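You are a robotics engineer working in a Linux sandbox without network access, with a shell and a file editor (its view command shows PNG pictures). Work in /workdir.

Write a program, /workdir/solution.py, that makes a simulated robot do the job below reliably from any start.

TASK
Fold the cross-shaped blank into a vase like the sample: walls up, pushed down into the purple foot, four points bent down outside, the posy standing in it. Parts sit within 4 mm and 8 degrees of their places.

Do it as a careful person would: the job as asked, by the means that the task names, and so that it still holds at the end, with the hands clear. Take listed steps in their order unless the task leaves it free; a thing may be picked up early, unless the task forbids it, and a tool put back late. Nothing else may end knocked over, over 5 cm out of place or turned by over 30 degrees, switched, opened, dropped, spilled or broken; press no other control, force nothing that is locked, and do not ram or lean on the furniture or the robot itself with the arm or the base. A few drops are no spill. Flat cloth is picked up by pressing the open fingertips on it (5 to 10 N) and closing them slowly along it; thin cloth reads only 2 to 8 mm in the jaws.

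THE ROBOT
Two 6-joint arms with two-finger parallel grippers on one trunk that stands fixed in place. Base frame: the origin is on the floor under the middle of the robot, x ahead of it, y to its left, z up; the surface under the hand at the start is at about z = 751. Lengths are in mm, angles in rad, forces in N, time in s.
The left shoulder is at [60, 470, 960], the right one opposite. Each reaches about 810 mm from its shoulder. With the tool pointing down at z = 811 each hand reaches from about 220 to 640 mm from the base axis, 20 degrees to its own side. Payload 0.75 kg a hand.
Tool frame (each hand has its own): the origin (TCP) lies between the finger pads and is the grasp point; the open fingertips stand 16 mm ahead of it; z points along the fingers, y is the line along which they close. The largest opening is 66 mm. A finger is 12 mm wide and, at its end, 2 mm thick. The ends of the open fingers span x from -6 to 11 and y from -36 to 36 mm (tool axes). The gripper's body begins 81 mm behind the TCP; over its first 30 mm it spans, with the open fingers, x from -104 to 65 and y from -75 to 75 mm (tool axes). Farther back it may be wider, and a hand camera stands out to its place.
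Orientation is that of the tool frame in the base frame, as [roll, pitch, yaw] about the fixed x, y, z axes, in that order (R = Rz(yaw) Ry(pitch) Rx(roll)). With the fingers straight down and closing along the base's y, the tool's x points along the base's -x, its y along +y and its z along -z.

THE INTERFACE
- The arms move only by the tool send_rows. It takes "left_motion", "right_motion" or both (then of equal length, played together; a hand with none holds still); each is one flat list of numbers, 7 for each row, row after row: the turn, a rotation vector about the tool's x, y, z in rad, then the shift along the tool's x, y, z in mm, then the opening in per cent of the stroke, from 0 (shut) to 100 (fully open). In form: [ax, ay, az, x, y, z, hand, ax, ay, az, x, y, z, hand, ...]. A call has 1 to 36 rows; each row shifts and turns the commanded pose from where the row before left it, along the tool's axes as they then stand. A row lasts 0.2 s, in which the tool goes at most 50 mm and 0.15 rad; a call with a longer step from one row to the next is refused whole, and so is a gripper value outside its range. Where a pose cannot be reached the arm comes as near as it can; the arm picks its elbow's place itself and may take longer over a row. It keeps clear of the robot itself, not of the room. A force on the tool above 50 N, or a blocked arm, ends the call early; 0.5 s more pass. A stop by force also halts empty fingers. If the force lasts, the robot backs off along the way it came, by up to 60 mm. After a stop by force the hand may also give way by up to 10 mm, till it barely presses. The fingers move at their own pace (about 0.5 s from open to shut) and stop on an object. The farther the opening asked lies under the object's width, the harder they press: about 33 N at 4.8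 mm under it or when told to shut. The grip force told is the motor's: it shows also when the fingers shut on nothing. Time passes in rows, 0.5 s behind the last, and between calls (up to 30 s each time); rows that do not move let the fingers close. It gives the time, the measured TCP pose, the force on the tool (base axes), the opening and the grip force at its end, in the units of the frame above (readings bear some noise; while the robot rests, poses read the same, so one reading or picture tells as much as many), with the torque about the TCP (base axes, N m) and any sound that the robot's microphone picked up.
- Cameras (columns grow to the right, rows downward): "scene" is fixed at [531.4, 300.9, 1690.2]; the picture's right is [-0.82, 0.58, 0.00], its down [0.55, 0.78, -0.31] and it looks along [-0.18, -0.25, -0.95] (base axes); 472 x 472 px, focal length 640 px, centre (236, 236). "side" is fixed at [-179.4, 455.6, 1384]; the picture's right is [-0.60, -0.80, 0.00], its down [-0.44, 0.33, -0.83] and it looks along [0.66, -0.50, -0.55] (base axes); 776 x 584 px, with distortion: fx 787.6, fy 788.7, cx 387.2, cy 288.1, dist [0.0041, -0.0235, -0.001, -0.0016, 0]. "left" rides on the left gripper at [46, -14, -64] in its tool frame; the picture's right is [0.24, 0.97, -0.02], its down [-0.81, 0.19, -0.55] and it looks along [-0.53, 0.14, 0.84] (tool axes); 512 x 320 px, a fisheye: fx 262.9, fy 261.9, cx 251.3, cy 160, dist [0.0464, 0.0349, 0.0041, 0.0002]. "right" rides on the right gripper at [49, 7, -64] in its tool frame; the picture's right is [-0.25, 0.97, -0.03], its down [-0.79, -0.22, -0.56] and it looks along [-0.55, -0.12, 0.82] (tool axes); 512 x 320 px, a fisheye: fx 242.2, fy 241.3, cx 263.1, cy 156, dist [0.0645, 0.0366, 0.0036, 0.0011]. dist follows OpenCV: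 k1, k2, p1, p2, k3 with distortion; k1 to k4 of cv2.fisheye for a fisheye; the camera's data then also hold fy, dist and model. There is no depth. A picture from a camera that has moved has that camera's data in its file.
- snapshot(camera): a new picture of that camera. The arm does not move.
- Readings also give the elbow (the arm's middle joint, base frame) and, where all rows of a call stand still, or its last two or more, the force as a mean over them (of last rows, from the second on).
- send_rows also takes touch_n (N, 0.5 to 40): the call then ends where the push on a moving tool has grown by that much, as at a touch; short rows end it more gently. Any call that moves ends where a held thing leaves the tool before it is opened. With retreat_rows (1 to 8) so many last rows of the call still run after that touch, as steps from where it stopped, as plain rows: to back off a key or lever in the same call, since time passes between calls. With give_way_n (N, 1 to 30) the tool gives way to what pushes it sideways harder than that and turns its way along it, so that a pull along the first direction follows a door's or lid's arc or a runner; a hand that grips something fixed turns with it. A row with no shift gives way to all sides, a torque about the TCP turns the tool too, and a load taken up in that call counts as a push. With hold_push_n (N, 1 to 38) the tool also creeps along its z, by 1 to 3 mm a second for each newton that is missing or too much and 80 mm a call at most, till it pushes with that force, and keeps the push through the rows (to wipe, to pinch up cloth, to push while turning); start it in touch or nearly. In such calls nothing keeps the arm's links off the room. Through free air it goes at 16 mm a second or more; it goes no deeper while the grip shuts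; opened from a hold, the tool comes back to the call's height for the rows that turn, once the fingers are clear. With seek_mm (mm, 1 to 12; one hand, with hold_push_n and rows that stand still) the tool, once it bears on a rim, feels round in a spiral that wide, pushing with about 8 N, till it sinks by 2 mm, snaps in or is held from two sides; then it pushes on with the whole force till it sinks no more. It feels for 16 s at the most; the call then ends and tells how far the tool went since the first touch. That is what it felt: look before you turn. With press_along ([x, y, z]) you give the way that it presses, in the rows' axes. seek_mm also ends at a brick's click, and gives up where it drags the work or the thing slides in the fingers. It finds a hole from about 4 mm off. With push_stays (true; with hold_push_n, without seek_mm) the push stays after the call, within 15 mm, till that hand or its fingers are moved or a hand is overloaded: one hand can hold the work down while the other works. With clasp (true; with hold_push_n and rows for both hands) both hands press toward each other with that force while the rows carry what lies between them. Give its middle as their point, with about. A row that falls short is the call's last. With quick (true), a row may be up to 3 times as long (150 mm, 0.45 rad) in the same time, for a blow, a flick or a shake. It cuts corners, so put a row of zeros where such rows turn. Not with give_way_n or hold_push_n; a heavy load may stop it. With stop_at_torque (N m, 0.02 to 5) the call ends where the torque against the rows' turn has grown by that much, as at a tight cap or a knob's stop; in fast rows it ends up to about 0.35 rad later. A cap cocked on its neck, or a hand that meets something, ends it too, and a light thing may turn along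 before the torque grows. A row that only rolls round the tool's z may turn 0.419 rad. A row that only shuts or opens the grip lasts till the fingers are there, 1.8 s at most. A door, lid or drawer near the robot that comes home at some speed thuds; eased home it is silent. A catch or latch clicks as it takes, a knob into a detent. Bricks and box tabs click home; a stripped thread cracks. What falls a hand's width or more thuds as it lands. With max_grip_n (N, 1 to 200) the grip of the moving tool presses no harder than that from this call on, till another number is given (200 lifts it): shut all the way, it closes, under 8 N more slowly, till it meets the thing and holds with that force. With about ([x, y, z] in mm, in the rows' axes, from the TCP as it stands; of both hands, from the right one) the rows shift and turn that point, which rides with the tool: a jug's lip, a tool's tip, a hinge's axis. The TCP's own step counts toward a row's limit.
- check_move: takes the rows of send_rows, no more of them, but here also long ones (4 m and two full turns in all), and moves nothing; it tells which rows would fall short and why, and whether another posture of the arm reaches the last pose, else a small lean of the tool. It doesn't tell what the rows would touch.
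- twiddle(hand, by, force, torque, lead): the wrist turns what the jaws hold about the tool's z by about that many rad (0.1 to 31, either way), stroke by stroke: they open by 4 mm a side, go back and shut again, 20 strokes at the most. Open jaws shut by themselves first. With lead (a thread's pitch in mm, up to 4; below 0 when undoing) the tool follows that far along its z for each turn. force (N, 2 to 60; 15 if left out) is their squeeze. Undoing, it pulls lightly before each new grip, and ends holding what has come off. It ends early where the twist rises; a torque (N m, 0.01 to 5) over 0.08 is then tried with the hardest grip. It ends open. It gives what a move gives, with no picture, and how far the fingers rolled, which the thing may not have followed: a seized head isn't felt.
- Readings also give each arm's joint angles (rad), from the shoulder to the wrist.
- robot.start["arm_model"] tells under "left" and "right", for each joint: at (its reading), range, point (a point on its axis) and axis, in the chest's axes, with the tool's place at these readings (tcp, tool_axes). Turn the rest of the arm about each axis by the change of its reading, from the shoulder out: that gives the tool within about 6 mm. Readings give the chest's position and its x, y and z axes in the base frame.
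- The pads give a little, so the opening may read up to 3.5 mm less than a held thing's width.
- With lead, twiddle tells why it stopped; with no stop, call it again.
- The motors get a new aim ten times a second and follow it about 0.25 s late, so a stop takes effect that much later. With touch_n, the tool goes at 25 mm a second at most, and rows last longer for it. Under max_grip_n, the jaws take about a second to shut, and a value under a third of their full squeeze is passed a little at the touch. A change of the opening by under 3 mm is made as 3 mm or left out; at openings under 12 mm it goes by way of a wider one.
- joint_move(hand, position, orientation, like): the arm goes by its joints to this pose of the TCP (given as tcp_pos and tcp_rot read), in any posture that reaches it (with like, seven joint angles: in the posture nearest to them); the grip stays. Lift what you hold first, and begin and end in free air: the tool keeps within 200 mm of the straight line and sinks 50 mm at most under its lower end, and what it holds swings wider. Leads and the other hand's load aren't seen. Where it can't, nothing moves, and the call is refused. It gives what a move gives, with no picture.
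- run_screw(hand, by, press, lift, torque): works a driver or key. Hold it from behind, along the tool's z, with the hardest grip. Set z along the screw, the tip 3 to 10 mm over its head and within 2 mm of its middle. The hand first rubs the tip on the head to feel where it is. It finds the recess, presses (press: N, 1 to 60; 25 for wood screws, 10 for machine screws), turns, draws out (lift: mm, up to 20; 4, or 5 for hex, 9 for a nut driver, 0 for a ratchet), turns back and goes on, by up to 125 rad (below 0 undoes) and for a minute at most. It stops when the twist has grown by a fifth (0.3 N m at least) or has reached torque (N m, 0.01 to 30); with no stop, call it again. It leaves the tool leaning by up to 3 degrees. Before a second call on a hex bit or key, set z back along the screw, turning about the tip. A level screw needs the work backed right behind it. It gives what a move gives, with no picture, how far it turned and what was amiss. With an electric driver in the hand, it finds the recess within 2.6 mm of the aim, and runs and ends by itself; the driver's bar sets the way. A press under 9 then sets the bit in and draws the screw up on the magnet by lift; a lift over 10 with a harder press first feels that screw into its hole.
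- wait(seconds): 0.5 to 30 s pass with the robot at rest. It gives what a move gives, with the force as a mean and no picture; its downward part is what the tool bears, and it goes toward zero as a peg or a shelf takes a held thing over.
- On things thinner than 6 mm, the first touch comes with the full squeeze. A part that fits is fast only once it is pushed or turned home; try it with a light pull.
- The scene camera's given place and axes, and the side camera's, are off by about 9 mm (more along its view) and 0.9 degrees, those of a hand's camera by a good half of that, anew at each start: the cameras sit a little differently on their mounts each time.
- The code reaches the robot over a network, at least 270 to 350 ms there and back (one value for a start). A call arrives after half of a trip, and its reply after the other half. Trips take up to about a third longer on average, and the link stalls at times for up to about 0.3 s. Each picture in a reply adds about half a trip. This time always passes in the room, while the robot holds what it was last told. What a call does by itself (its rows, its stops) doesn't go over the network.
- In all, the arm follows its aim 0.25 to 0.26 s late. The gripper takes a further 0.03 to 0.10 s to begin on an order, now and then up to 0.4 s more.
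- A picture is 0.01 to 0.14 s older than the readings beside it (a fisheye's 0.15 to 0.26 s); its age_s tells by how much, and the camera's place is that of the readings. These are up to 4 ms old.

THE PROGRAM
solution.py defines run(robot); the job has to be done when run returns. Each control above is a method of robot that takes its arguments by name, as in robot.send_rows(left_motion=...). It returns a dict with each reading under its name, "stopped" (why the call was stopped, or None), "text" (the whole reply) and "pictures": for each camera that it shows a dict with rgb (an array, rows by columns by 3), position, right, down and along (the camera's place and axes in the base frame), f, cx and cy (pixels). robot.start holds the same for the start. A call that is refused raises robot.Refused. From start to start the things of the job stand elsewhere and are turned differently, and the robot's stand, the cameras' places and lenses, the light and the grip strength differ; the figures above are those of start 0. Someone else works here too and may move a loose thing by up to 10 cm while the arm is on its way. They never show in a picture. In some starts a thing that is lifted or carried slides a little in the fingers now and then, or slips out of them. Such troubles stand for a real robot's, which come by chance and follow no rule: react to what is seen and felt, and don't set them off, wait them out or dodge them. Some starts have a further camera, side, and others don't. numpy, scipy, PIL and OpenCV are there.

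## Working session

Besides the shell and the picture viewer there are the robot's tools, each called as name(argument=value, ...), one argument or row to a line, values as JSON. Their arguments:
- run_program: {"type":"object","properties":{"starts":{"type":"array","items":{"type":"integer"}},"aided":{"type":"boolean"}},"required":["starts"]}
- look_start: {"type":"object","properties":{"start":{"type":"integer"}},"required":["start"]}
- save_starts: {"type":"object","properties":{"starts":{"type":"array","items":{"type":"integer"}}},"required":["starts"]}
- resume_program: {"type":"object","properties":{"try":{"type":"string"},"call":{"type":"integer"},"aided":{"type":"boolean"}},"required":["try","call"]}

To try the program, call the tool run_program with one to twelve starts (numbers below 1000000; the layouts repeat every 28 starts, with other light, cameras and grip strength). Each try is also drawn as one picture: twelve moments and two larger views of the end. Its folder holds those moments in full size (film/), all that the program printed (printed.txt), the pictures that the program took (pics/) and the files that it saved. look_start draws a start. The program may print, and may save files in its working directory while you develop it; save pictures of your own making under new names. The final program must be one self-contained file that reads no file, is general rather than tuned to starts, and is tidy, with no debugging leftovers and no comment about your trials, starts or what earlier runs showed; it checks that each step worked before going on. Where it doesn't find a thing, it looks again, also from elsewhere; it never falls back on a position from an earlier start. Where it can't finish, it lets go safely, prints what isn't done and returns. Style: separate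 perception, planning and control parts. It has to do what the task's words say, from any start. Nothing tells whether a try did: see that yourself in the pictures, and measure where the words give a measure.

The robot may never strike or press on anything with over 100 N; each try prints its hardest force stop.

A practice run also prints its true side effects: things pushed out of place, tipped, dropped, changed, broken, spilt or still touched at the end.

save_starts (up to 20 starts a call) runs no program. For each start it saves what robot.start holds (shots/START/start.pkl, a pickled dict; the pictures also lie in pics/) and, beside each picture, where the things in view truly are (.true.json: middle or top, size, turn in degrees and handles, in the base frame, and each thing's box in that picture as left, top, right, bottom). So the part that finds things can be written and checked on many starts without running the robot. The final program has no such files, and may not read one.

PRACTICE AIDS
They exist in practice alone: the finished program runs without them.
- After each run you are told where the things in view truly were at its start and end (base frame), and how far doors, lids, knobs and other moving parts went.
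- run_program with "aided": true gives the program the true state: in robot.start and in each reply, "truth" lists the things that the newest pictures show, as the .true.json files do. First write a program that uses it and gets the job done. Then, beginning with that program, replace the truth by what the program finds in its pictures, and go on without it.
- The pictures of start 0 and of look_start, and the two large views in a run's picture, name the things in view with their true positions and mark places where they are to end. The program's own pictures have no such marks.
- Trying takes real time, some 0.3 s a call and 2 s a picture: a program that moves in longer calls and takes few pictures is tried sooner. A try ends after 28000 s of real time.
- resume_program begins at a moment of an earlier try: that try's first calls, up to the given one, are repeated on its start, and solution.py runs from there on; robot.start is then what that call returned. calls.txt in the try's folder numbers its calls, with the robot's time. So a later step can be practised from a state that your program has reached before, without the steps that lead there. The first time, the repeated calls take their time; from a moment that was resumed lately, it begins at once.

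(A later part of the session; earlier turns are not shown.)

```bash
cd /workdir && ls && wc -l src/* dev/* && cat build.py
```

```text
build.py
dev
fitb.py
geo.py
k1.py
k2.py
last.py
lib.py
m1.py
m2.py
mkres.py
notes.sh
par.sh
pics
pk.py
runs
shots
sim.py
solution.py
src
src_old
start0
t.py
t2.py
t3.py
t4.py
t5.py
t6.py
tools.py
v
   157 src/00_head.py
   105 src/10_arm.py
   287 src/20_vision.py
   289 src/30_shapes.py
   243 src/35_find.py
   193 src/40_control.py
   206 src/50_plan.py
   268 src/55_motions.py
   182 src/60_skills.py
   157 src/70_job.py
    21 dev/E_006_start14.npy
    16 dev/E_006_start22.npy
    22 dev/E_006_start26.npy
   141 dev/aid.py
    44 dev/base.py
   342 dev/cal_006_start14.pkl
   339 dev/cal_006_start22.pkl
   347 dev/cal_006_start26.pkl
    25 dev/e1.py
     9 dev/e2.py
    20 dev/e3.py
    10 dev/e4.py
    14 dev/e5.py
     5 dev/e6.py
    18 dev/e7.py
    20 dev/e8.py
     7 dev/e9.py
    41 dev/full.py
    24 dev/kin.py
    35 dev/rec.py
    11 dev/res.py
  3598 total
import sys,glob
parts=sorted(glob.glob('/workdir/src/*.py'))+(['/workdir/dev/rec.py']+sys.argv[1:] if sys.argv[1:] else [])
open('/workdir/solution.py','w').write(''.join(open(f).read() for f in parts).rstrip()+'\n')
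compile(open('/workdir/solution.py').read(),'solution.py','exec')
```

```bash
cd /workdir && cat src/00_head.py src/10_arm.py src/20_vision.py
```

```text
"""Fold a cross-shaped card blank into a vase in its purple foot and stand the posy in it.

Parts: geometry, arm model, perception, control, planning, and the job's steps.
Lengths are in mm and angles in rad; a pose is a pair (position, rotation matrix).
"""
import contextlib
import itertools
from collections import namedtuple

import cv2
import numpy as np
from scipy.spatial import ConvexHull

# ======================================================================================
# Geometry
# ======================================================================================

DEG = np.pi / 180
QUARTER = np.pi / 2
UP = np.array([0.0, 0.0, 1.0])
ORIGIN = (np.zeros(3), np.eye(3))


class Setback(Exception):
    """A step did not work out."""


def rot_x(a):
    c, s = np.cos(a), np.sin(a)
    return np.array([[1, 0, 0], [0, c, -s], [0, s, c]])


def rot_y(a):
    c, s = np.cos(a), np.sin(a)
    return np.array([[c, 0, s], [0, 1, 0], [-s, 0, c]])


def rot_z(a):
    c, s = np.cos(a), np.sin(a)
    return np.array([[c, -s, 0], [s, c, 0], [0, 0, 1]])


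def turn(vector):
    """Rotation matrix of a rotation vector."""
    return cv2.Rodrigues(np.array(vector, float))[0]


def turn_vector(rot):
    """Rotation vector of a rotation matrix."""
    skew = np.array([rot[2, 1] - rot[1, 2], rot[0, 2] - rot[2, 0], rot[1, 0] - rot[0, 1]]) / 2
    sine, cosine = np.linalg.norm(skew), (np.trace(rot) - 1) / 2
    if sine < 1e-7:
        return skew if cosine > 0 else cv2.Rodrigues(np.array(rot))[0].ravel()
    return skew * np.arctan2(sine, cosine) / sine


def length(v):
    return np.linalg.norm(v, axis=-1)


def apart(a, b):
    """Level distance between points."""
    return length((a - b)[..., :2])


def unit(v):
    v = np.asarray(v, float)
    return v / np.maximum(length(v), 1e-9)[..., None]


def heading(angle):
    """Level unit vector at a bearing."""
    return np.array([np.cos(angle), np.sin(angle), 0.0])


def bearing(v):
    return np.arctan2(v[1], v[0])


def wrap(angle, period=2 * np.pi):
    return (angle + period / 2) % period - period / 2


def ramp(value, zero, one):
    """0 at `zero`, 1 at `one`, straight between and level beyond."""
    return np.clip((value - zero) / (one - zero), 0, 1)


def place(pose, points):
    return np.asarray(points, float) @ pose[1].T + pose[0]


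def unplace(pose, points):
    return (np.asarray(points, float) - pose[0]) @ pose[1]


def compose(a, b):
    return a[0] + a[1] @ b[0], a[1] @ b[1]


def invert(pose):
    return -pose[0] @ pose[1], pose[1].T


def nudged(pose, change):
    """The pose shifted and turned along its own axes by six small numbers."""
    return compose(pose, (change[:3], turn(change[3:])))


def blend(a, b, share):
    return a[0] + share * (b[0] - a[0]), a[1] @ turn(share * turn_vector(a[1].T @ b[1]))


def shifted(pose, shift):
    return pose[0] + shift, pose[1]


def backed(pose, distance):
    """A tool pose drawn back along its fingers."""
    return shifted(pose, -distance * pose[1][:, 2])


def pose_distance(a, b, lever=200.0):
    return max(length(a[0] - b[0]), lever * length(turn_vector(a[1].T @ b[1])))


def in_between(steps, spacing):
    """(pose, opening) steps, filled in so that none is longer than `spacing`."""
    filled = [steps[0]]
    for (a, gap_a), (b, gap_b) in zip(steps, steps[1:]):
        for share in np.linspace(0, 1, int(pose_distance(a, b) / spacing) + 2)[1:]:
            filled.append((blend(a, b, share), gap_a + share * (gap_b - gap_a)))
    return filled


def tool_axes(pointing, closing):
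    """Tool rotation with the fingers along `pointing` that close along `closing`."""
    z = unit(pointing)
    x = unit(np.cross(closing, z))
    return np.column_stack([x, np.cross(z, x), z])


def grid(*ranges):
    """All combinations of the given coordinates, one to a row."""
    return np.stack(np.meshgrid(*ranges, indexing="ij"), -1).reshape(-1, len(ranges)).astype(float)


def ring(radius, height, count=24):
    angles = np.arange(count) * 2 * np.pi / count
    return np.column_stack([radius * np.cos(angles), radius * np.sin(angles), np.full(count, height)])


def four_ways(points):
    """Points together with their copies at each quarter turn about the vertical."""
    return np.concatenate([np.asarray(points, float) @ rot_z(k * QUARTER).T for k in range(4)])


# ======================================================================================
# Arm model
# ======================================================================================

SIDES = ("left", "right")
SHOULDER = {"left": np.array([60.0, 470.0, 960.0]), "right": np.array([60.0, -470.0, 960.0])}
JOINT_SIGNS = {"left": np.array([-1, 1, 1, -1, 1, -1]), "right": np.ones(6)}
JOINT_MIN = np.array([-3.0, -1.7, 0.40, -2.95, -1.75, -2.95])
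JOINT_MAX = np.array([3.0, 1.18, 3.0, 2.95, 2.12, 2.95])
UPPER_ARM, UPPER_ARM_SKEW, FOREARM, HAND = 305.85, 0.196, 300.0, 199.8
FLANGE = np.array([[0.0, 0.0, 1.0], [0.0, 1.0, 0.0], [-1.0, 0.0, 0.0]])
STIFFNESS = np.array([43.0, 265.0, 227.0, 78.0, 37.0, 10.4]) * 1000
FULL_GAP = 66.0


def arm_links(side, q):
    """Elbow, wrist and tool rotation at the joint angles q."""
    base = rot_z(q[0])
    lean = q[1] + UPPER_ARM_SKEW
    elbow = SHOULDER[side] + base @ [UPPER_ARM * np.sin(lean), 0, UPPER_ARM * np.cos(lean)]
    forearm = base @ rot_y(q[1] + q[2] - QUARTER)
    rot = forearm @ rot_x(q[3]) @ rot_y(q[4]) @ rot_x(q[5]) @ FLANGE
    return elbow, elbow + FOREARM * forearm[:, 0], rot


def tool_pose(side, q):
    _, wrist, rot = arm_links(side, q)
    return wrist + HAND * rot[:, 2], rot


def both_postures(side, pose):
    """Joint angles of a tool pose, with the wrist bent one way and the other."""
    wrist = pose[0] - HAND * pose[1][:, 2] - SHOULDER[side]
    span = np.clip(length(wrist), 50, UPPER_ARM + FOREARM - 0.01)
    at_shoulder = np.arccos((UPPER_ARM**2 + span**2 - FOREARM**2) / (2 * UPPER_ARM * span))
    at_elbow = np.arccos((UPPER_ARM**2 + FOREARM**2 - span**2) / (2 * UPPER_ARM * FOREARM))
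    arm = [bearing(wrist),
           np.arctan2(length(wrist[:2]), wrist[2]) - at_shoulder - UPPER_ARM_SKEW,
           np.pi - at_elbow + UPPER_ARM_SKEW]
    m = (rot_z(arm[0]) @ rot_y(arm[1] + arm[2] - QUARTER)).T @ pose[1] @ FLANGE.T
    bend = np.arccos(np.clip(m[0, 0], -1, 1))
    return [np.array(arm + [np.arctan2(s * m[1, 0], -s * m[2, 0]), s * bend,
                            np.arctan2(s * m[0, 1], s * m[0, 2])]) for s in (1, -1)]


def joint_angles(side, pose, near=None):
    """Joint angles of a tool pose (of the two wrist postures the one nearer to `near`)."""
    postures = both_postures(side, pose)
    if near is None:
        return min(postures, key=lambda q: abs(q[3]))
    postures = [near + wrap(q - near) for q in postures]
    return min(postures, key=lambda q: length(q - near))


def joint_give(side, q, force):
    """How far the joints' commands must lead for the tool to push with a force."""
    position = tool_pose(side, q)[0]
    levers = np.array([tool_pose(side, q + step)[0] - position for step in 1e-4 * np.eye(6)]) * 1e4
    return levers @ force / STIFFNESS


def joint_room(q):
    """Distance of a posture from the nearest joint limit; negative where it is out of reach."""
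    return min((q - JOINT_MIN).min(), (JOINT_MAX - q).min())


# Cross-sections of one finger in the tool's axes: z, x from, x to, y from, y to (y from its pad).
FINGER_CUTS = np.array([[15.3, -1.15, 8.6, 0, 2.1], [-42, -21.8, 20.1, 5.8, 27],
                        [-48, -23, 22, 5.8, 36], [-60, -23, 22, 5.8, 39], [-81, -23, 22, 5.8, 34]])
FINGERTIP = np.array([3.7, 0.0, 15.5])


def finger_cut(cut, gap, sign, count=2):
    z, x0, x1, y0, y1 = cut
    return grid(np.linspace(x0, x1, count), sign * (gap / 2 + np.linspace(y0, y1, count)), [z])


def shell(low, high, step=16):
    """Points on the faces of a box."""
    points = grid(*(np.linspace(a, b, int((b - a) / step) + 2) for a, b in zip(low, high)))
    return points[((points == low) | (points == high)).any(1)]


HAND_BODY = np.concatenate([shell([-33, -75, -105], [33, 75, -81]),
                            shell([36, -28, -81], [65, 28, -52]),
                            shell([-104, -25, -160], [-33, 25, -92], 22),
                            shell([-45, -35, -215], [40, 35, -105], 28)])
FINGER = np.concatenate([finger_cut(cut, 0, 1, 3)
                         for cut in [*np.linspace(*FINGER_CUTS[:2], 6), *FINGER_CUTS[2:]]])


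def hand_points(gap):
    """Points on the hand, in the tool's axes."""
    finger = FINGER + [0, gap / 2, 0]
    return np.concatenate([HAND_BODY, finger, finger * [1, -1, 1]])


def link_points(side, q):
    """Points on the upper arm and the forearm."""
    elbow, wrist, _ = arm_links(side, q)
    links = [np.linspace(a, b, 10)[:, None] + ring(36, 0, 6) @ tool_axes(b - a, heading(q[0] + QUARTER)).T
             for a, b in ((SHOULDER[side], elbow), (elbow, wrist))]
    return np.reshape(links, (-1, 3))


# ======================================================================================
# Perception: pictures, edges and least squares
# ======================================================================================

class Unknown:
    """Numbers that the pictures refine, with a Gaussian prior."""

    def __init__(self, value, spread):
        self.value = np.array(value, float)
        self.prior = self.value.copy()
        self.spread = np.broadcast_to(np.array(spread, float), self.value.shape).copy()


def pose_error(shift, angle):
    return Unknown(np.zeros(6), [shift] * 3 + [angle] * 3)


def told_pose(picture):
    """A camera's pose as its picture tells it."""
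    u, _, v = np.linalg.svd(np.array([picture[k] for k in ("right", "down", "along")], float).T)
    return np.array(picture["position"], float), u @ v


def read_pose(reading, side):
    """A tool's pose as the motors tell it."""
    roll, pitch, yaw = reading[side + "_tcp_rot"]
    return np.array(reading[side + "_tcp_pos"], float), rot_z(yaw) @ rot_y(pitch) @ rot_x(roll)


class Lens:
    def __init__(self, picture):
        self.focal = np.array([picture["f"], picture.get("fy", picture["f"])], float)
        self.centre = np.array([picture["cx"], picture["cy"]], float) - 0.5
        self.fisheye = picture.get("model") == "fisheye"
        self.dist = np.array(picture.get("dist", np.zeros(5)), float)

    def fisheye_gain(self, angle):
        k, square = self.dist, angle * angle
        return 1 + square * (k[0] + square * (k[1] + square * (k[2] + square * k[3])))

    def pixels(self, points):
        """Pixels of points given in the camera's axes."""
        if self.fisheye:
            off_axis = np.maximum(np.hypot(points[..., 0], points[..., 1]), 1e-9)
            angle = np.arctan2(off_axis, points[..., 2])
            flat = points[..., :2] * (angle * self.fisheye_gain(angle) / off_axis)[..., None]
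        else:
            k1, k2, p1, p2, k3 = self.dist
            depth = np.maximum(points[..., 2], 1.0)
            x, y = points[..., 0] / depth, points[..., 1] / depth
            r2 = np.minimum(x * x + y * y, 1.0)
            gain = 1 + r2 * (k1 + r2 * (k2 + r2 * k3))
            flat = np.stack([x * gain + 2 * p1 * x * y + p2 * (r2 + 2 * x * x),
                             y * gain + 2 * p2 * x * y + p1 * (r2 + 2 * y * y)], -1)
        return flat * self.focal + self.centre

    def rays(self, pixels):
        """Unit directions of pixels in the camera's axes."""
        flat = (np.asarray(pixels, float) - self.centre) / self.focal
        if not self.fisheye:
            rays = np.concatenate([flat, np.ones_like(flat[..., :1])], -1)
            for _ in range(4):
                rays[..., :2] += (pixels - self.pixels(rays)) / self.focal
            return unit(rays)
        angle = radius = length(flat)[..., None]
        for _ in range(12):
            angle = radius / self.fisheye_gain(angle)
        return np.concatenate([unit(flat) * np.sin(angle), np.cos(angle)], -1)


class FixedCamera:
    """A camera in the room, which sits a little off its told pose."""

    def __init__(self, name):
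        self.name = name
        self.error = pose_error(9, 0.9 * DEG)
        self.unknowns = [self.error]

    def anchor(self, picture, near):
        return told_pose(picture)

    def pose(self, told):
        return nudged(told, self.error.value)


class HandCamera:
    """A camera on a hand: both its mount and the arm's joint readings are a little off."""

    def __init__(self, side, mount):
        self.name = side
        self.told_mount = mount
        self.error = pose_error(5, 0.5 * DEG)
        self.joint_error = Unknown(np.zeros(6), np.array([1.2, 0.8, 0.8, 2.5, 2.5, 2.5]) * DEG)
        self.unknowns = [self.error, self.joint_error]

    def mount(self):
        return nudged(self.told_mount, self.error.value)

    def anchor(self, picture, near):
        """The joint readings at which a picture was taken."""
        return joint_angles(self.name, compose(told_pose(picture), invert(self.told_mount)), near)

    def pose(self, q):
        return compose(tool_pose(self.name, q + self.joint_error.value), self.mount())


def sample(image, pixels, outside=np.nan):
    """Values of a float picture between its pixels."""
    flat = np.asarray(pixels, np.float32).reshape(-1, 2)
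    padded = np.resize(flat, (len(flat) // 1024 + 1, 1024, 2))
    values = cv2.remap(image, padded[..., 0], padded[..., 1], cv2.INTER_LINEAR,
                       borderMode=cv2.BORDER_CONSTANT, borderValue=(outside,) * 4)
    values = values.reshape((-1,) + image.shape[2:])[:len(flat)]
    return values.reshape(np.shape(pixels)[:-1] + image.shape[2:])


def colour_maps(rgb):
    """How well each pixel fits each colour (0 to 1), judged against the table's white."""
    logs = np.log(cv2.GaussianBlur(rgb, (0, 0), 0.8) + 12)
    tones = np.dstack([logs.mean(2), (logs[..., 0] + logs[..., 2]) / 2 - logs[..., 1],
                       logs[..., 2] - logs[..., 0]])
    some = tones[::3, ::3].reshape(-1, 3)
    grey = some[(np.abs(some[:, 1]) < 0.11) & (np.abs(some[:, 2]) < 0.3)]
    grey = grey if len(grey) > 100 else some
    white = np.median(grey[grey[:, 0] > np.percentile(grey[:, 0], 95) - 0.3], axis=0)
    light, magenta, blue = np.moveaxis(tones - white, 2, 0)
    plain = ramp(np.abs(magenta + 0.02), 0.2, 0.12)
    lilac = ramp(magenta, 0.04, 0.09) * ramp(magenta, 0.33, 0.26) * ramp(blue, -0.3, -0.18)
    lilac = cv2.morphologyEx(lilac, cv2.MORPH_OPEN, np.ones((3, 3), np.uint8))
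    return {
        "board": ramp(light, -0.25, -0.42) * ramp(light, -1.35, -1.1) * plain * ramp(blue, -0.25, -0.15),
        "table": ramp(light, -0.55, -0.35) * ramp(np.abs(magenta), 0.1, 0.06),
        "dark": ramp(light, -0.25, -0.45) * plain,
        "black": ramp(light, -0.9, -1.15) * plain,
        "lilac": cv2.morphologyEx(lilac, cv2.MORPH_CLOSE, np.ones((5, 5), np.uint8)),
        "purple": ramp(magenta, 0.24, 0.34) * ramp(blue, -0.18, -0.05),
        "pink": ramp(magenta, 0.2, 0.3) * ramp(blue, -0.15, -0.25) * ramp(blue, -0.9, -0.75),
        "green": ramp(magenta, -0.17, -0.28) * ramp(blue - 1.7 * magenta, -0.05, 0.1),
        "yellow": ramp(magenta, -0.1, -0.18) * ramp(blue - 1.7 * magenta, -0.02, -0.15),
    }


THING_COLOURS = ("lilac", "purple", "pink", "green", "yellow")


class View:
    """One picture with its camera's geometry."""

    def __init__(self, camera, picture, near=None, gap=None):
        self.camera = camera
        self.lens = Lens(picture)
        self.anchor = camera.anchor(picture, near)
        self.gap = gap
        self.rgb = cv2.GaussianBlur(np.asarray(picture["rgb"], np.float32), (0, 0), 0.6)
        self.chroma = (self.rgb @ np.float32([1, -2, 1]))[..., None]
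        self.maps = colour_maps(self.rgb)
        self.coloured = np.minimum(sum(self.maps[colour] for colour in THING_COLOURS), 1)
        self.clear = np.ones(self.rgb.shape[:2], np.float32)
        self.play = pose_error(0.5, 0.12 * DEG) if gap is not None else pose_error(0.8, 1e-6)
        self.unknowns = camera.unknowns + [self.play]

    def pose(self):
        return nudged(self.camera.pose(self.anchor), self.play.value)

    def project(self, points):
        return self.lens.pixels(unplace(self.pose(), points))

    def on_level(self, pixels, height):
        """Where the rays of pixels meet a level plane."""
        origin, rot = self.pose()
        rays = self.lens.rays(pixels) @ rot.T
        return origin + rays * ((height - origin[2]) / np.minimum(rays[..., 2:], -1e-3))

    def hide(self, points, radius):
        """Mark the pixels that are covered by balls round points."""
        sizes = radius * self.lens.focal[0] / length(points - self.pose()[0])
        for (u, v), size in zip(np.clip(self.project(points), -3000, 3000), sizes):
            cv2.circle(self.clear, (int(u), int(v)), int(size) + 1, 0, -1)

    def evidence(self, colour, points):
        """1 where points show a colour, -1 where they show background, 0 where they may be hidden."""
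        pixels = self.project(points)
        background = 1 - sample(self.coloured, pixels, 0)
        return (sample(self.maps[colour], pixels, 0) - background) * sample(self.clear, pixels, 0)


def edge_samples(edges, step):
    """Points along edges (start, end, a point inside); each with one ahead and one inward."""
    start, end, inner = np.moveaxis(np.reshape(edges, (-1, 3, 3)), 1, 0)
    counts = np.maximum(length(end - start) // step, 1).astype(int)
    edge = np.repeat(np.arange(len(counts)), counts)
    shares = (np.arange(len(edge)) - (np.cumsum(counts) - counts)[edge] + 0.5) / counts[edge]
    points = start[edge] + shares[:, None] * (end - start)[edge]
    return np.stack([points, points + 0.2 * unit(end - start)[edge],
                     points + 0.2 * unit(inner[edge] - points)], 1)


class Outline:
    """The edges of one shape as found in one view, within `span` pixels of where expected."""

    NOISE = 0.6

    def __init__(self, view, shape, span):
        self.view, self.shape, self.span = view, shape, span
        self.unknowns = shape.depends_on(view)
        samples = shape.rim(view)
        at, ahead, inward = np.moveaxis(shape.pixels(view, samples), 1, 0)
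        normals = unit(ahead - at)[:, ::-1] * [1, -1]
        normals *= np.where(((inward - at) * normals).sum(1) > 0, -1, 1)[:, None]
        image, inside, outside, unhidden = shape.looks(view)
        in_sight = (sample(unhidden, at - 2.5 * normals, 0) > 0.5) & (sample(unhidden, at + 4 * normals, 0) > 0.5)
        at, normals, self.expected = at[in_sight], normals[in_sight], samples[in_sight, 0]
        rows, offsets = self.steps(at, normals, image, inside, outside)
        self.points, self.normals = self.expected[rows], normals[rows]
        self.pixels = at[rows] + self.normals * offsets[:, None]

    def steps(self, at, normals, image, inside, outside):
        """Which samples have a step from `inside` to `outside` along their normal, and how far off."""
        offsets = np.arange(-self.span - 3, self.span + 3.1, 0.5)
        line = at[:, None] + normals[:, None] * offsets[:, None]
        colours = sample(image, line)
        contrast = length(colours[:, 3:-7] - colours[:, 7:-3])
        before, here, after = contrast[:, :-2], contrast[:, 1:-1], contrast[:, 2:]
        fitting = sample(inside, line[:, 1:-11], 0) * sample(outside, line[:, 11:-1], 0)
        peak = (here >= before) & (here > after) & (here > 8) & (fitting > 0.35)
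        score = np.where(peak, fitting * np.sqrt(here), 0) / (1 + 0.5 * (offsets[6:-6] / self.span) ** 2)
        rows = np.flatnonzero(score.max(1) > 0)
        best = rows, score[rows].argmax(1)
        fine = (before[best] - after[best]) / (before[best] - 2 * here[best] + after[best]) / 4
        return rows, offsets[6:-6][best[1]] + fine

    def misfit(self):
        """Distances in pixels between the shape's edges and the found ones."""
        return ((self.shape.pixels(self.view, self.points) - self.pixels) * self.normals).sum(1)

    def matches(self, tolerance=1.2):
        return int((np.abs(self.misfit()) < tolerance).sum())


def merit(outlines, tolerance=1.2):
    """Edge points found where the shapes have them, less half of those in sight that are not."""
    return sum(1.5 * outline.matches(tolerance) - 0.5 * len(outline.expected) for outline in outlines)


def support(outlines):
    """Share of the edge points in sight that were found where the shapes have them."""
    return sum(o.matches() for o in outlines) / max(sum(len(o.expected) for o in outlines), 40)


def adjust(outlines, free, rounds=3):
    """Robust Gauss-Newton fit of the free unknowns; gives each one's standard deviations."""
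    ends = np.cumsum([len(u.value) for u in free])
    columns = {id(u): np.arange(end - len(u.value), end) for u, end in zip(free, ends)}
    spread = np.concatenate([u.spread for u in free])
    for _ in range(rounds):
        normal = np.eye(len(spread))
        slope = np.concatenate([u.value - u.prior for u in free]) / spread
        for outline in outlines:
            own = [u for u in outline.unknowns if id(u) in columns]
            if not own or not len(outline.points):
                continue
            misfit, jacobian = outline.misfit(), []
            for unknown in own:
                for i, step in enumerate(unknown.spread * 1e-4):
                    unknown.value[i] += step
                    jacobian.append((outline.misfit() - misfit) * 1e4)
                    unknown.value[i] -= step
            weight = 1 / (1 + (misfit / max(0.5, outline.span / 5)) ** 2) / Outline.NOISE**2
            jacobian, index = np.array(jacobian), np.concatenate([columns[id(u)] for u in own])
            normal[np.ix_(index, index)] += (jacobian * weight) @ jacobian.T
            slope[index] += (jacobian * weight) @ misfit
        change = np.linalg.solve(normal, slope) * spread
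        for unknown in free:
            unknown.value -= change[columns[id(unknown)]]
    deviation = np.sqrt(np.diag(np.linalg.inv(normal))) * spread
    return [deviation[columns[id(u)]] for u in free]


def fit(pairs, free, spans=(10, 5, 3), earlier=()):
    """Fit unknowns to (view, shape) pairs and earlier outlines, seeking edges in ever narrower bands."""
    for span in spans:
        outlines = [Outline(view, shape, span) for view, shape in pairs]
        for unknown, deviation in zip(free, adjust([*outlines, *earlier], free)):
            unknown.deviation = deviation
    return outlines
```

```bash
cd /workdir && cat src/30_shapes.py src/35_find.py
```

```text
# ======================================================================================
# Perception: the shapes of the things
# ======================================================================================

class Solid:
    """A convex body, for the edges that bound it as seen from a point."""

    def __init__(self, *corners):
        self.corners = np.concatenate(corners)
        self.middle = self.corners.mean(0)
        hull = ConvexHull(self.corners)
        self.planes = hull.equations
        self.edges = np.array([[face, other, *np.delete(hull.simplices[face], k)]
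                               for face, others in enumerate(hull.neighbors)
                               for k, other in enumerate(others) if face < other])

    def contour(self, eye):
        facing = self.planes @ np.append(eye, 1) > 0
        ends = self.edges[facing[self.edges[:, 0]] != facing[self.edges[:, 1]], 2:]
        return [(a, b, self.middle) for a, b in self.corners[ends]]


def inward_as_seen(samples, eye):
    """For edge samples, the inward direction that is square to the edge and the line of sight."""
    at, ahead, inward = np.moveaxis(samples, 1, 0)
    across = unit(np.cross(ahead - at, at - eye))
    return across * np.sign(((inward - at) * across).sum(1))[:, None]


def spots_in(corners):
    """A few points well inside a convex part, its middle first."""
    middle = np.mean(corners, axis=0)
    return np.vstack([middle, middle + 0.7 * (corners[::len(corners) // 13 + 1] - middle)])


class Shape:
    """A thing at a position, with a yaw and a lean (a level rotation vector)."""

    NAME, COLOUR = "", ""
    STEP = 3.0
    SHORTLIST = 300
    MIDDLE, VIEW_DISTANCE = 30 * UP, 220.0
    PERIOD = 2 * np.pi
    SPREAD = (30, 30, 15, 15 * DEG, 2 * DEG, 2 * DEG)
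    SOLIDS = ()

    def __init__(self, pose=ORIGIN):
        self.where = Unknown(np.zeros(6), self.SPREAD)
        self.unknowns = [self.where]
        self.put(pose)

    def put(self, pose):
        """Take a pose as the best guess."""
        axis = np.cross(UP, pose[1][:, 2])
        lean = unit(axis) * np.arctan2(length(axis), pose[1][2, 2])
        self.where.value[:] = self.where.prior[:] = [*pose[0], bearing((turn(-lean) @ pose[1])[:, 0]), *lean[:2]]

    def restore(self, values):
        for unknown, value in zip(self.unknowns, values):
            unknown.value[:] = unknown.prior[:] = value

    @property
    def position(self):
        return self.where.value[:3].copy()

    @property
    def yaw(self):
        return self.where.value[3]

    @property
    def lean(self):
        return length(self.where.value[4:])

    def pose(self):
        return self.position, turn([*self.where.value[4:], 0]) @ rot_z(self.yaw)

    def world(self, points):
        return place(self.pose(), points)

    def pixels(self, view, points):
        return view.project(self.world(points))

    def depends_on(self, view):
        return view.unknowns + self.unknowns

    def rim(self, view):
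        """Edge samples along the outline that a view should show."""
        eye = unplace(self.pose(), view.pose()[0])
        return edge_samples([edge for solid in self.SOLIDS for edge in solid.contour(eye)], self.STEP)

    def looks(self, view):
        """The picture in which edges are sought, and maps of inside, outside and unhidden."""
        own = view.maps[self.COLOUR]
        return view.chroma, own, (1 - own) * view.clear, (1 - view.coloured + own) * view.clear

    def hull(self):
        """Its outermost points, in its own axes."""
        return self.SOLIDS[0].corners

    def stances(self):
        """The ways in which it can rest on a level top: a rotation and its origin's height."""
        return [(np.eye(3), 0.0)]


class Board(Shape):
    """The folding board; its origin is the middle of its top and its y runs along it."""

    NAME, STEP = "board", 10.0
    SPREAD = (30, 30, 15, 15 * DEG, 0.02 * DEG, 0.02 * DEG)
    HALF = np.array([100.0, 290.0])
    THICKNESS, STAND_HEIGHT, STAND_HALF = 8.0, 30.0, 25.0
    SOLIDS = (Solid(grid([-100.2, 100.2], [-290.7, 290.7], [-7.5, -1.5])),)

    def looks(self, view):
        return view.rgb, view.maps["dark"] * view.clear, view.maps["table"], (1 - view.coloured) * view.clear

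    def margin(self, points):
        """How far points lie inside its edge."""
        return (self.HALF - np.abs(unplace(self.pose(), points)[..., :2])).min(-1)


class Foot(Shape):
    """The purple foot; its origin is the middle of its underside."""

    NAME, COLOUR, STEP, PERIOD = "foot", "purple", 2.5, QUARTER
    HEIGHT, RIM, SEAT = 37.0, 31.4, 4.0
    SOLIDS = (Solid(four_ways([[RIM, RIM, HEIGHT], [39, 0, 15], [30.5, 30.5, 0]])),)

    def spots(self):
        """Points of each colour, in its own axes."""
        return [("purple", spots_in(self.SOLIDS[0].corners))]


class Posy(Shape):
    """The posy; its origin is the middle of its underside and its y is across the flat leaf."""

    NAME, COLOUR = "posy", "green"
    MIDDLE, VIEW_DISTANCE = 85 * UP, 235.0
    RADIUS, HEIGHT = 23.1, 172.0
    STUMP = Solid(ring(18, 0), ring(RADIUS, 7.5), ring(RADIUS, 35.3))
    LEAF = Solid(grid([-8.1, 8.1], [-2.5, 2.5], [105, 150]), grid([-0.4, 0.4], [-2.5, 2.5], [HEIGHT]))
    SOLIDS = (STUMP, LEAF)
    FLOWERS = np.array([[-29.5, 18.2, 120], [1.6, -32.2, 113], [29.1, 17.8, 120.5]])

    def spots(self):
        leaf = grid([0], [0], np.linspace(60, 160, 6))
        flowers = self.FLOWERS[:, None] + ring(7, 0, 3)
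        return [("green", np.vstack([spots_in(self.STUMP.corners), leaf])),
                ("pink", flowers[0]), ("yellow", np.vstack(flowers[1:]))]

    def hull(self):
        return np.vstack([self.STUMP.corners, self.LEAF.corners, *(self.FLOWERS[:, None] + ring(19, -8, 6))])

    def stances(self):
        lying = [(rot_y(-84 * DEG) @ rot_z(-bearing(flower)), self.RADIUS) for flower in self.FLOWERS]
        return super().stances() + lying


class Sample(Shape):
    """The finished sample on its plinth."""

    NAME, COLOUR, PERIOD = "sample", "purple", QUARTER
    PLINTH, HEIGHT = 19.0, 195.0
    SOLIDS = (Solid(Foot.SOLIDS[0].corners + PLINTH * UP),)

    def spots(self):
        return [("purple", spots_in(self.SOLIDS[0].corners)), ("lilac", ring(42, 92, 8)),
                ("green", grid([0], [0], np.linspace(110, 185, 8)))]


class Card(Shape):
    """The blank: a base with four walls, each with a point. Its origin is the middle of the base.

    A point on it is given as x and y in a panel's axes, and that panel's number.
    """

    NAME, COLOUR, STEP, PERIOD = "blank", "lilac", 4.0, QUARTER
    SHORTLIST = 1200
    MIDDLE, VIEW_DISTANCE = 40 * UP, 235.0
    HALF, WALL, POINT = 25.6, 74.4, 31.0
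    PANELS = ([[(0, -HALF), (WALL, -HALF), (WALL, HALF), (0, HALF)]] * 4
              + [[(0, -24.5), (10, -24.5), (POINT, 0), (10, 24.5), (0, 24.5)]] * 4
              + [[(-HALF, -HALF), (HALF, -HALF), (HALF, HALF), (-HALF, HALF)]])

    def __init__(self):
        super().__init__()
        self.bends = Unknown(np.zeros(8), 4 * DEG)
        self.unknowns.append(self.bends)
        self.corners = [np.array([(*corner, n) for corner in panel]) for n, panel in enumerate(self.PANELS)]
        self.samples = edge_samples([(a, b, panel.mean(0)) for panel in self.corners
                                     for a, b in zip(panel, np.roll(panel, 1, 0))], self.STEP)

    @property
    def walls(self):
        """How far each wall is raised."""
        return self.bends.value[:4]

    @property
    def points(self):
        """How far each point is bent outward from its wall."""
        return self.bends.value[4:]

    def bend(self, hinges, angle):
        """Take an angle as the best guess for some hinges (0 to 3 walls, 4 to 7 points)."""
        self.bends.value[hinges] = self.bends.prior[hinges] = angle

    @classmethod
    def wall_frame(cls, wall, angle):
        """A wall's axes: at the middle of its hinge, x along the wall and z off its inner face."""
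        return cls.HALF * heading(wall * QUARTER), rot_z(wall * QUARTER) @ rot_y(-angle)

    def frames(self):
        walls = [self.wall_frame(wall, angle) for wall, angle in enumerate(self.walls)]
        points = [compose(wall, ([self.WALL, 0, 0], rot_y(angle))) for wall, angle in zip(walls, self.points)]
        return walls + points + [(np.zeros(3), np.eye(3))]

    def folded(self, points):
        """Points on the panels in the base's axes."""
        origins, rots = (np.array(part)[np.rint(points[..., 2]).astype(int)] for part in zip(*self.frames()))
        return origins + (rots[..., :2] @ points[..., :2, None])[..., 0]

    def pixels(self, view, points):
        return super().pixels(view, self.folded(points))

    def covers(self, eye, rays):
        """Which rays from a point meet the card (all in the base's axes)."""
        met = np.zeros(len(rays), bool)
        for frame, panel in zip(self.frames(), self.corners):
            start, ways = unplace(frame, eye), rays @ frame[1]
            x, y = (start[:2] - ways[:, :2] * start[2] / (ways[:, 2:] + 1e-12)).T[..., None] - panel.T[:2, None]
            side = np.roll(panel, -1, 0) - panel
            met |= (side[:, 0] * y > side[:, 1] * x).all(1)
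        return met

    def rim(self, view):
        eye = unplace(self.pose(), view.pose()[0])
        samples = self.folded(self.samples)
        rays, pixel = unit(samples[:, 0] - eye), inward_as_seen(samples, eye) / view.lens.focal[0]
        within, beside, beyond = (self.covers(eye, rays + count * pixel) for count in (4, -1, -5))
        return self.samples[within & ~beside & ~beyond]

    def looks(self, view):
        return view.rgb, *super().looks(view)[1:]

    def spots(self):
        return [("lilac", self.folded(np.vstack([spots_in(panel) for panel in self.corners[::-1]])))]

    def hull(self):
        return self.folded(self.samples[::4, 0])

    def stances(self):
        tilts = (0, 20 * DEG, max(self.walls.min(), 10 * DEG))
        return [(rot_y(tilt) @ rot_z(wall * QUARTER), self.HALF * np.sin(tilt))
                for tilt in tilts for wall in range(4 if tilt and np.ptp(self.walls) > 20 * DEG else 1)]


class Fingers:
    """The hand's own fingers as its camera sees them, given in the tool's axes."""

    def rim(self, view, step=1.5):
        eye = view.camera.mount()[0]
        ends = [Solid(*(finger_cut(cut, view.gap, sign) for cut in FINGER_CUTS[:2])) for sign in (1, -1)]
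        return edge_samples([(a, b, inner) for end in ends for a, b, inner in end.contour(eye)
                             if max(a[2], b[2]) > 0], step)

    def looks(self, view):
        return view.rgb, view.maps["black"], 1 - view.maps["black"], np.ones_like(view.clear)

    def pixels(self, view, points):
        return view.lens.pixels(unplace(view.camera.mount(), points))

    def depends_on(self, view):
        return [view.camera.error]

    def mask(self, view):
        """Mark the pixels that the fingers cover."""
        covered = np.zeros(view.clear.shape, np.uint8)
        cuts = np.concatenate([np.linspace(a, b, 4, endpoint=False) for a, b in zip(FINGER_CUTS, FINGER_CUTS[1:])])
        for sign in (1, -1):
            pixels = self.pixels(view, np.array([finger_cut(cut, view.gap, sign, 3) for cut in cuts]))
            pixels = np.round(np.clip(pixels, -3000, 3000)).astype(np.int32)
            for pair in zip(pixels, pixels[1:]):
                cv2.fillConvexPoly(covered, cv2.convexHull(np.concatenate(pair)), 1)
        view.clear = 1 - cv2.dilate(covered, np.ones((7, 7), np.uint8)).astype(np.float32)


FINGERS = Fingers()


# ======================================================================================
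# Perception: finding the things
# ======================================================================================

TABLE_HEIGHT = 751.0


def spot_board(view):
    """The board's rough pose from one view, or None."""
    cell, height = 5.0, TABLE_HEIGHT + Board.THICKNESS
    xs, ys, steps = np.arange(120, 820, cell), np.arange(-640, 640, cell), np.arange(-69, 70) * cell
    area = grid(xs, ys, [height]).reshape(len(xs), len(ys), 3)
    plan = sample((view.maps["board"] - view.maps["table"]) * view.clear, view.project(area), 0)
    matches = []
    for yaw in np.arange(-90, 90, 2.5) * DEG:
        beyond = -Board((np.zeros(3), rot_z(yaw))).margin(grid(steps, steps, [0])).reshape(len(steps), -1)
        inside, around = (beyond < 0) & (beyond > -35), (beyond > 0) & (beyond < 25)
        scores = cv2.filter2D(plan, -1, inside / inside.sum() - around / around.sum())
        matches.append((scores.max(), area.reshape(-1, 3)[scores.argmax()], rot_z(yaw)))
    score, *pose = max(matches, key=lambda match: match[0])
    return Board(pose) if score > 0.6 else None


def likeness(spots, views, positions, rot):
    """How well views show coloured spots if these are turned by `rot` and put at each position."""
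    return np.mean([view.evidence(colour, positions[:, None] + points @ rot.T).mean(1)
                    for colour, points in spots for view in views], axis=0)


def likely_poses(thing, views, floor, stances, sweep, count=1):
    """The best few distinct poses of a thing on one of the `floor` points, turned within `sweep`."""
    spots, found = thing.spots(), []
    core = [(spots[0][0], spots[0][1][:1])]
    for (stance, height), yaw in itertools.product(stances, np.arange(-sweep / 2, sweep / 2, 7.5 * DEG)):
        rot, positions = rot_z(yaw) @ stance, floor + height * UP
        positions = positions[np.argsort(-likeness(core, views, positions, rot))[:thing.SHORTLIST]]
        scores = likeness(spots, views, positions, rot)
        found += [(scores[i], positions[i], rot) for i in np.argsort(-scores)[:30]]
    poses = []
    for _, position, rot in sorted(found, key=lambda entry: -entry[0]):
        if all(length(position - p) > 25 or rot[:, 2] @ r[:, 2] < 0.8 for p, r in poses):
            poses.append((position, rot))
        if len(poses) == count:
            break
    return poses


class Fitting:
    """The result of fitting a thing's outline to views, beginning at a guessed pose."""

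    def __init__(self, thing, views, guess, hinges=()):
        self.thing = thing
        before = [unknown.value.copy() for unknown in thing.unknowns]
        thing.put(guess)
        free = thing.unknowns + [view.play for view in views]
        for unknown in free:
            unknown.value[:] = unknown.prior
        pairs = [(view, thing) for view in views]
        if len(hinges):
            fit(pairs, [thing.where], (10, 5))
            for hinge in hinges:
                self.scan(views, hinge)
        outlines = fit(pairs, free)
        self.values = [unknown.value.copy() for unknown in thing.unknowns]
        self.support = support(outlines)
        position, rot = self.pose = thing.pose()
        self.score = self.support * likeness(thing.spots(), views, position[None], rot)[0]
        thing.restore(before)

    def scan(self, views, hinge):
        """Set a hinge of the card to the angle at which the most edges are found."""
        def edges_found(angle):
            self.thing.bend(hinge, angle)
            return merit([Outline(view, self.thing, 4) for view in views], 4)

        self.thing.bend(hinge, max(np.arange(0, 100 if hinge < 4 else 130, 4 if hinge < 4 else 9) * DEG,
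                                   key=edges_found))


class Scene:
    """What is known of the things on the table."""

    def __init__(self, board, card):
        self.board, self.card, self.stand = board, card, card.position
        self.foot, self.posy, self.sample = Foot(), Posy(), Sample()
        self.loose = (self.foot, self.card, self.posy)
        # Things that must be measured again, each with those of its hinges that may have moved.
        self.doubtful = {}

    @classmethod
    def begun_from(cls, view):
        """The board and the flat blank on its stand as one view shows them, or None."""
        board, card = spot_board(view), Card()
        if not board:
            return None
        tops = board.world(grid(np.arange(-90, 91, 6), np.arange(-276, 277, 6), [Board.STAND_HEIGHT]))
        fitting = Fitting(card, [view], *likely_poses(card, [view], tops, card.stances(), QUARTER))
        card.put(fitting.pose)
        return cls(board, card) if fitting.support > 0.5 else None

    def floor(self, points):
        """Points dropped onto the board or the table."""
        heights = self.board.position[2] - Board.THICKNESS * (self.board.margin(points) < -12)
        return np.concatenate([points[..., :2], heights[..., None]], -1)

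    @staticmethod
    def unmoved(thing, views):
        """Whether views show a thing where it is thought to be, or too little of that place to tell."""
        outlines = [Outline(view, thing, 4) for view in views]
        return merit(outlines, 3) > 0.4 * sum(len(outline.expected) for outline in outlines) - 12

    def track(self, thing, views, hinges):
        """Fittings of a thing that is about where it is thought to be."""
        position, rot = thing.pose()
        nearby = position + grid(np.arange(-20, 21, 5), np.arange(-20, 21, 5), [0])
        guesses = [(position, rot)] + likely_poses(thing, views, nearby, [(rot, 0)], thing.PERIOD)
        return [Fitting(thing, views, guess, hinges) for guess in guesses]

    def search(self, thing, views, hinges):
        """Fittings of a thing that may rest anywhere on the board or round it."""
        floor = self.floor(self.board.world(grid(np.arange(-200, 321, 8), np.arange(-440, 441, 8), [0])))
        if thing is not self.sample:
            floor = floor[length(floor - self.sample.position) > 65]
        if thing is self.card:
            for top in (self.stand, self.foot.position + 25 * UP):
                floor[length((floor - top)[:, :2]) < 35, 2] = top[2]
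        guesses = likely_poses(thing, views, floor, thing.stances(), 2 * np.pi, 3)
        return [Fitting(thing, views, guess, hinges) for guess in guesses]

    def locate(self, thing, views, anywhere=True):
        """Bring a thing's pose up to date, with what stands in it; tells whether the views show it."""
        hinges, pose = self.doubtful.get(thing, ()), thing.pose()
        contents = self.together(thing)[1:] if thing is self.foot else []
        fittings = self.track(thing, views, hinges) if thing.position.any() else []
        if anywhere and not any(fitting.support > 0.6 for fitting in fittings):
            fittings += self.search(thing, views, hinges)
        best = max(fittings, key=lambda fitting: fitting.score)
        self.last = best
        if best.support < 0.45:
            return False
        thing.restore(best.values)
        for content in contents:
            content.put(compose(thing.pose(), compose(invert(pose), content.pose())))
        return True

    def in_foot(self, thing):
        x, y, z = unplace(self.foot.pose(), thing.position)
        return bool(thing.position.any()) and np.hypot(x, y) < 15 and z < Foot.HEIGHT + 8

    def together(self, thing):
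        """The things that form one piece with a thing, the foot first."""
        piece = [other for other in self.loose if self.in_foot(other)]
        return piece if thing in piece else [thing]

    def doubt(self, thing, hinges=()):
        self.doubtful[thing] = sorted({*self.doubtful.get(thing, ()), *hinges})


# ======================================================================================
# Perception: calibration
# ======================================================================================

def seat_camera(view):
    """Find how a hand's camera sits on its mount from where a view shows the fingers."""
    eye, rot = view.camera.mount()
    samples = FINGERS.rim(view, 3)
    samples = samples[samples[:, 0, 2] > -20]
    at, inward = samples[:, 0], inward_as_seen(samples, eye)
    best = np.zeros(3)
    for step, count, margin in ((2.0, 9, 1.5), (0.6, 3, 0.7)):
        shifts = np.arange(-count, count + 1) * step
        tries = best + grid(shifts, shifts, shifts)
        inner, outer = (view.lens.pixels((at + offset * inward - eye) @ rot - tries[:, None])
                        for offset in (margin, -margin))
        best = tries[(sample(view.maps["black"], inner, 0) - sample(view.maps["black"], outer, 0)).sum(1).argmax()]
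    view.camera.error.value[:3] += best
    fit([(view, FINGERS)], [view.camera.error], (5, 3))
    FINGERS.mask(view)


def aim_roughly(view, scene, reach):
    """Turn a view by up to `reach` until the board and the blank lie where it shows them."""
    spots = scene.board.world(grid(np.arange(-130, 131, 20), np.arange(-320, 321, 20), [0]))
    on_board = scene.board.margin(spots) > 0
    contrast = view.maps["board"] - view.maps["table"]
    probes = [(spots[on_board], contrast * (1 - view.coloured)), (spots[~on_board], -contrast),
              (scene.card.world(scene.card.spots()[0][1]), 3 * (view.maps["lilac"] + view.coloured - 1))]
    best = np.zeros(3)
    for step, count in ((reach / 7, 7), (reach / 18, 2)):
        tilts = np.arange(-count, count + 1) * step
        tries = best + grid(tilts, tilts, np.array([-2.5, 0, 2.5]) * step)
        turns = np.array([turn(vector) for vector in tries])
        scores = sum(sample(image * view.clear, view.lens.pixels(unplace(view.pose(), points) @ turns), 0).sum(1)
                     for points, image in probes)
        best = tries[scores.argmax()]
    view.play.value[3:] += best


class Calibration:
    """Fits the errors of cameras and joint readings together with the things' poses."""

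    def __init__(self, scene):
        self.scene, self.views, self.outlines = scene, [], []
        self.things = [scene.board, scene.card]

    def count(self, camera):
        return sum(view.camera is camera for view in self.views)

    def pairs(self, views):
        return [(view, shape) for view in views for shape in self.things + [FINGERS] * (view.gap is not None)]

    def unknowns(self, views):
        return [thing.where for thing in self.things] + list(dict.fromkeys(u for v in views for u in v.unknowns))

    def add(self, views):
        for view in views:
            self.add_view(view)
            self.scene.stand = self.scene.card.position

    def add_view(self, view):
        """Take in a view, unless the board and the blank cannot be made out in it."""
        free = self.unknowns(self.views + [view])
        before = [unknown.value.copy() for unknown in free]
        first = self.count(view.camera) == 0
        if first and view.gap is not None:
            seat_camera(view)
        aim_roughly(view, self.scene, (3 if view.gap is None else 10 if first else 6) * DEG)
        outlines = fit(self.pairs([view]), free, (12, 6, 3), self.outlines)
        self.last = support(outlines[:2])
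        if support(outlines[:2]) > 0.4:
            self.views.append(view)
            self.outlines += outlines
        else:
            for unknown, value in zip(free, before):
                unknown.value[:] = value

    def refine(self, things):
        """Fit all views anew, with further things in them."""
        self.things += things
        self.outlines = fit(self.pairs(self.views), self.unknowns(self.views), (4, 3))
        self.scene.stand = self.scene.card.position
```

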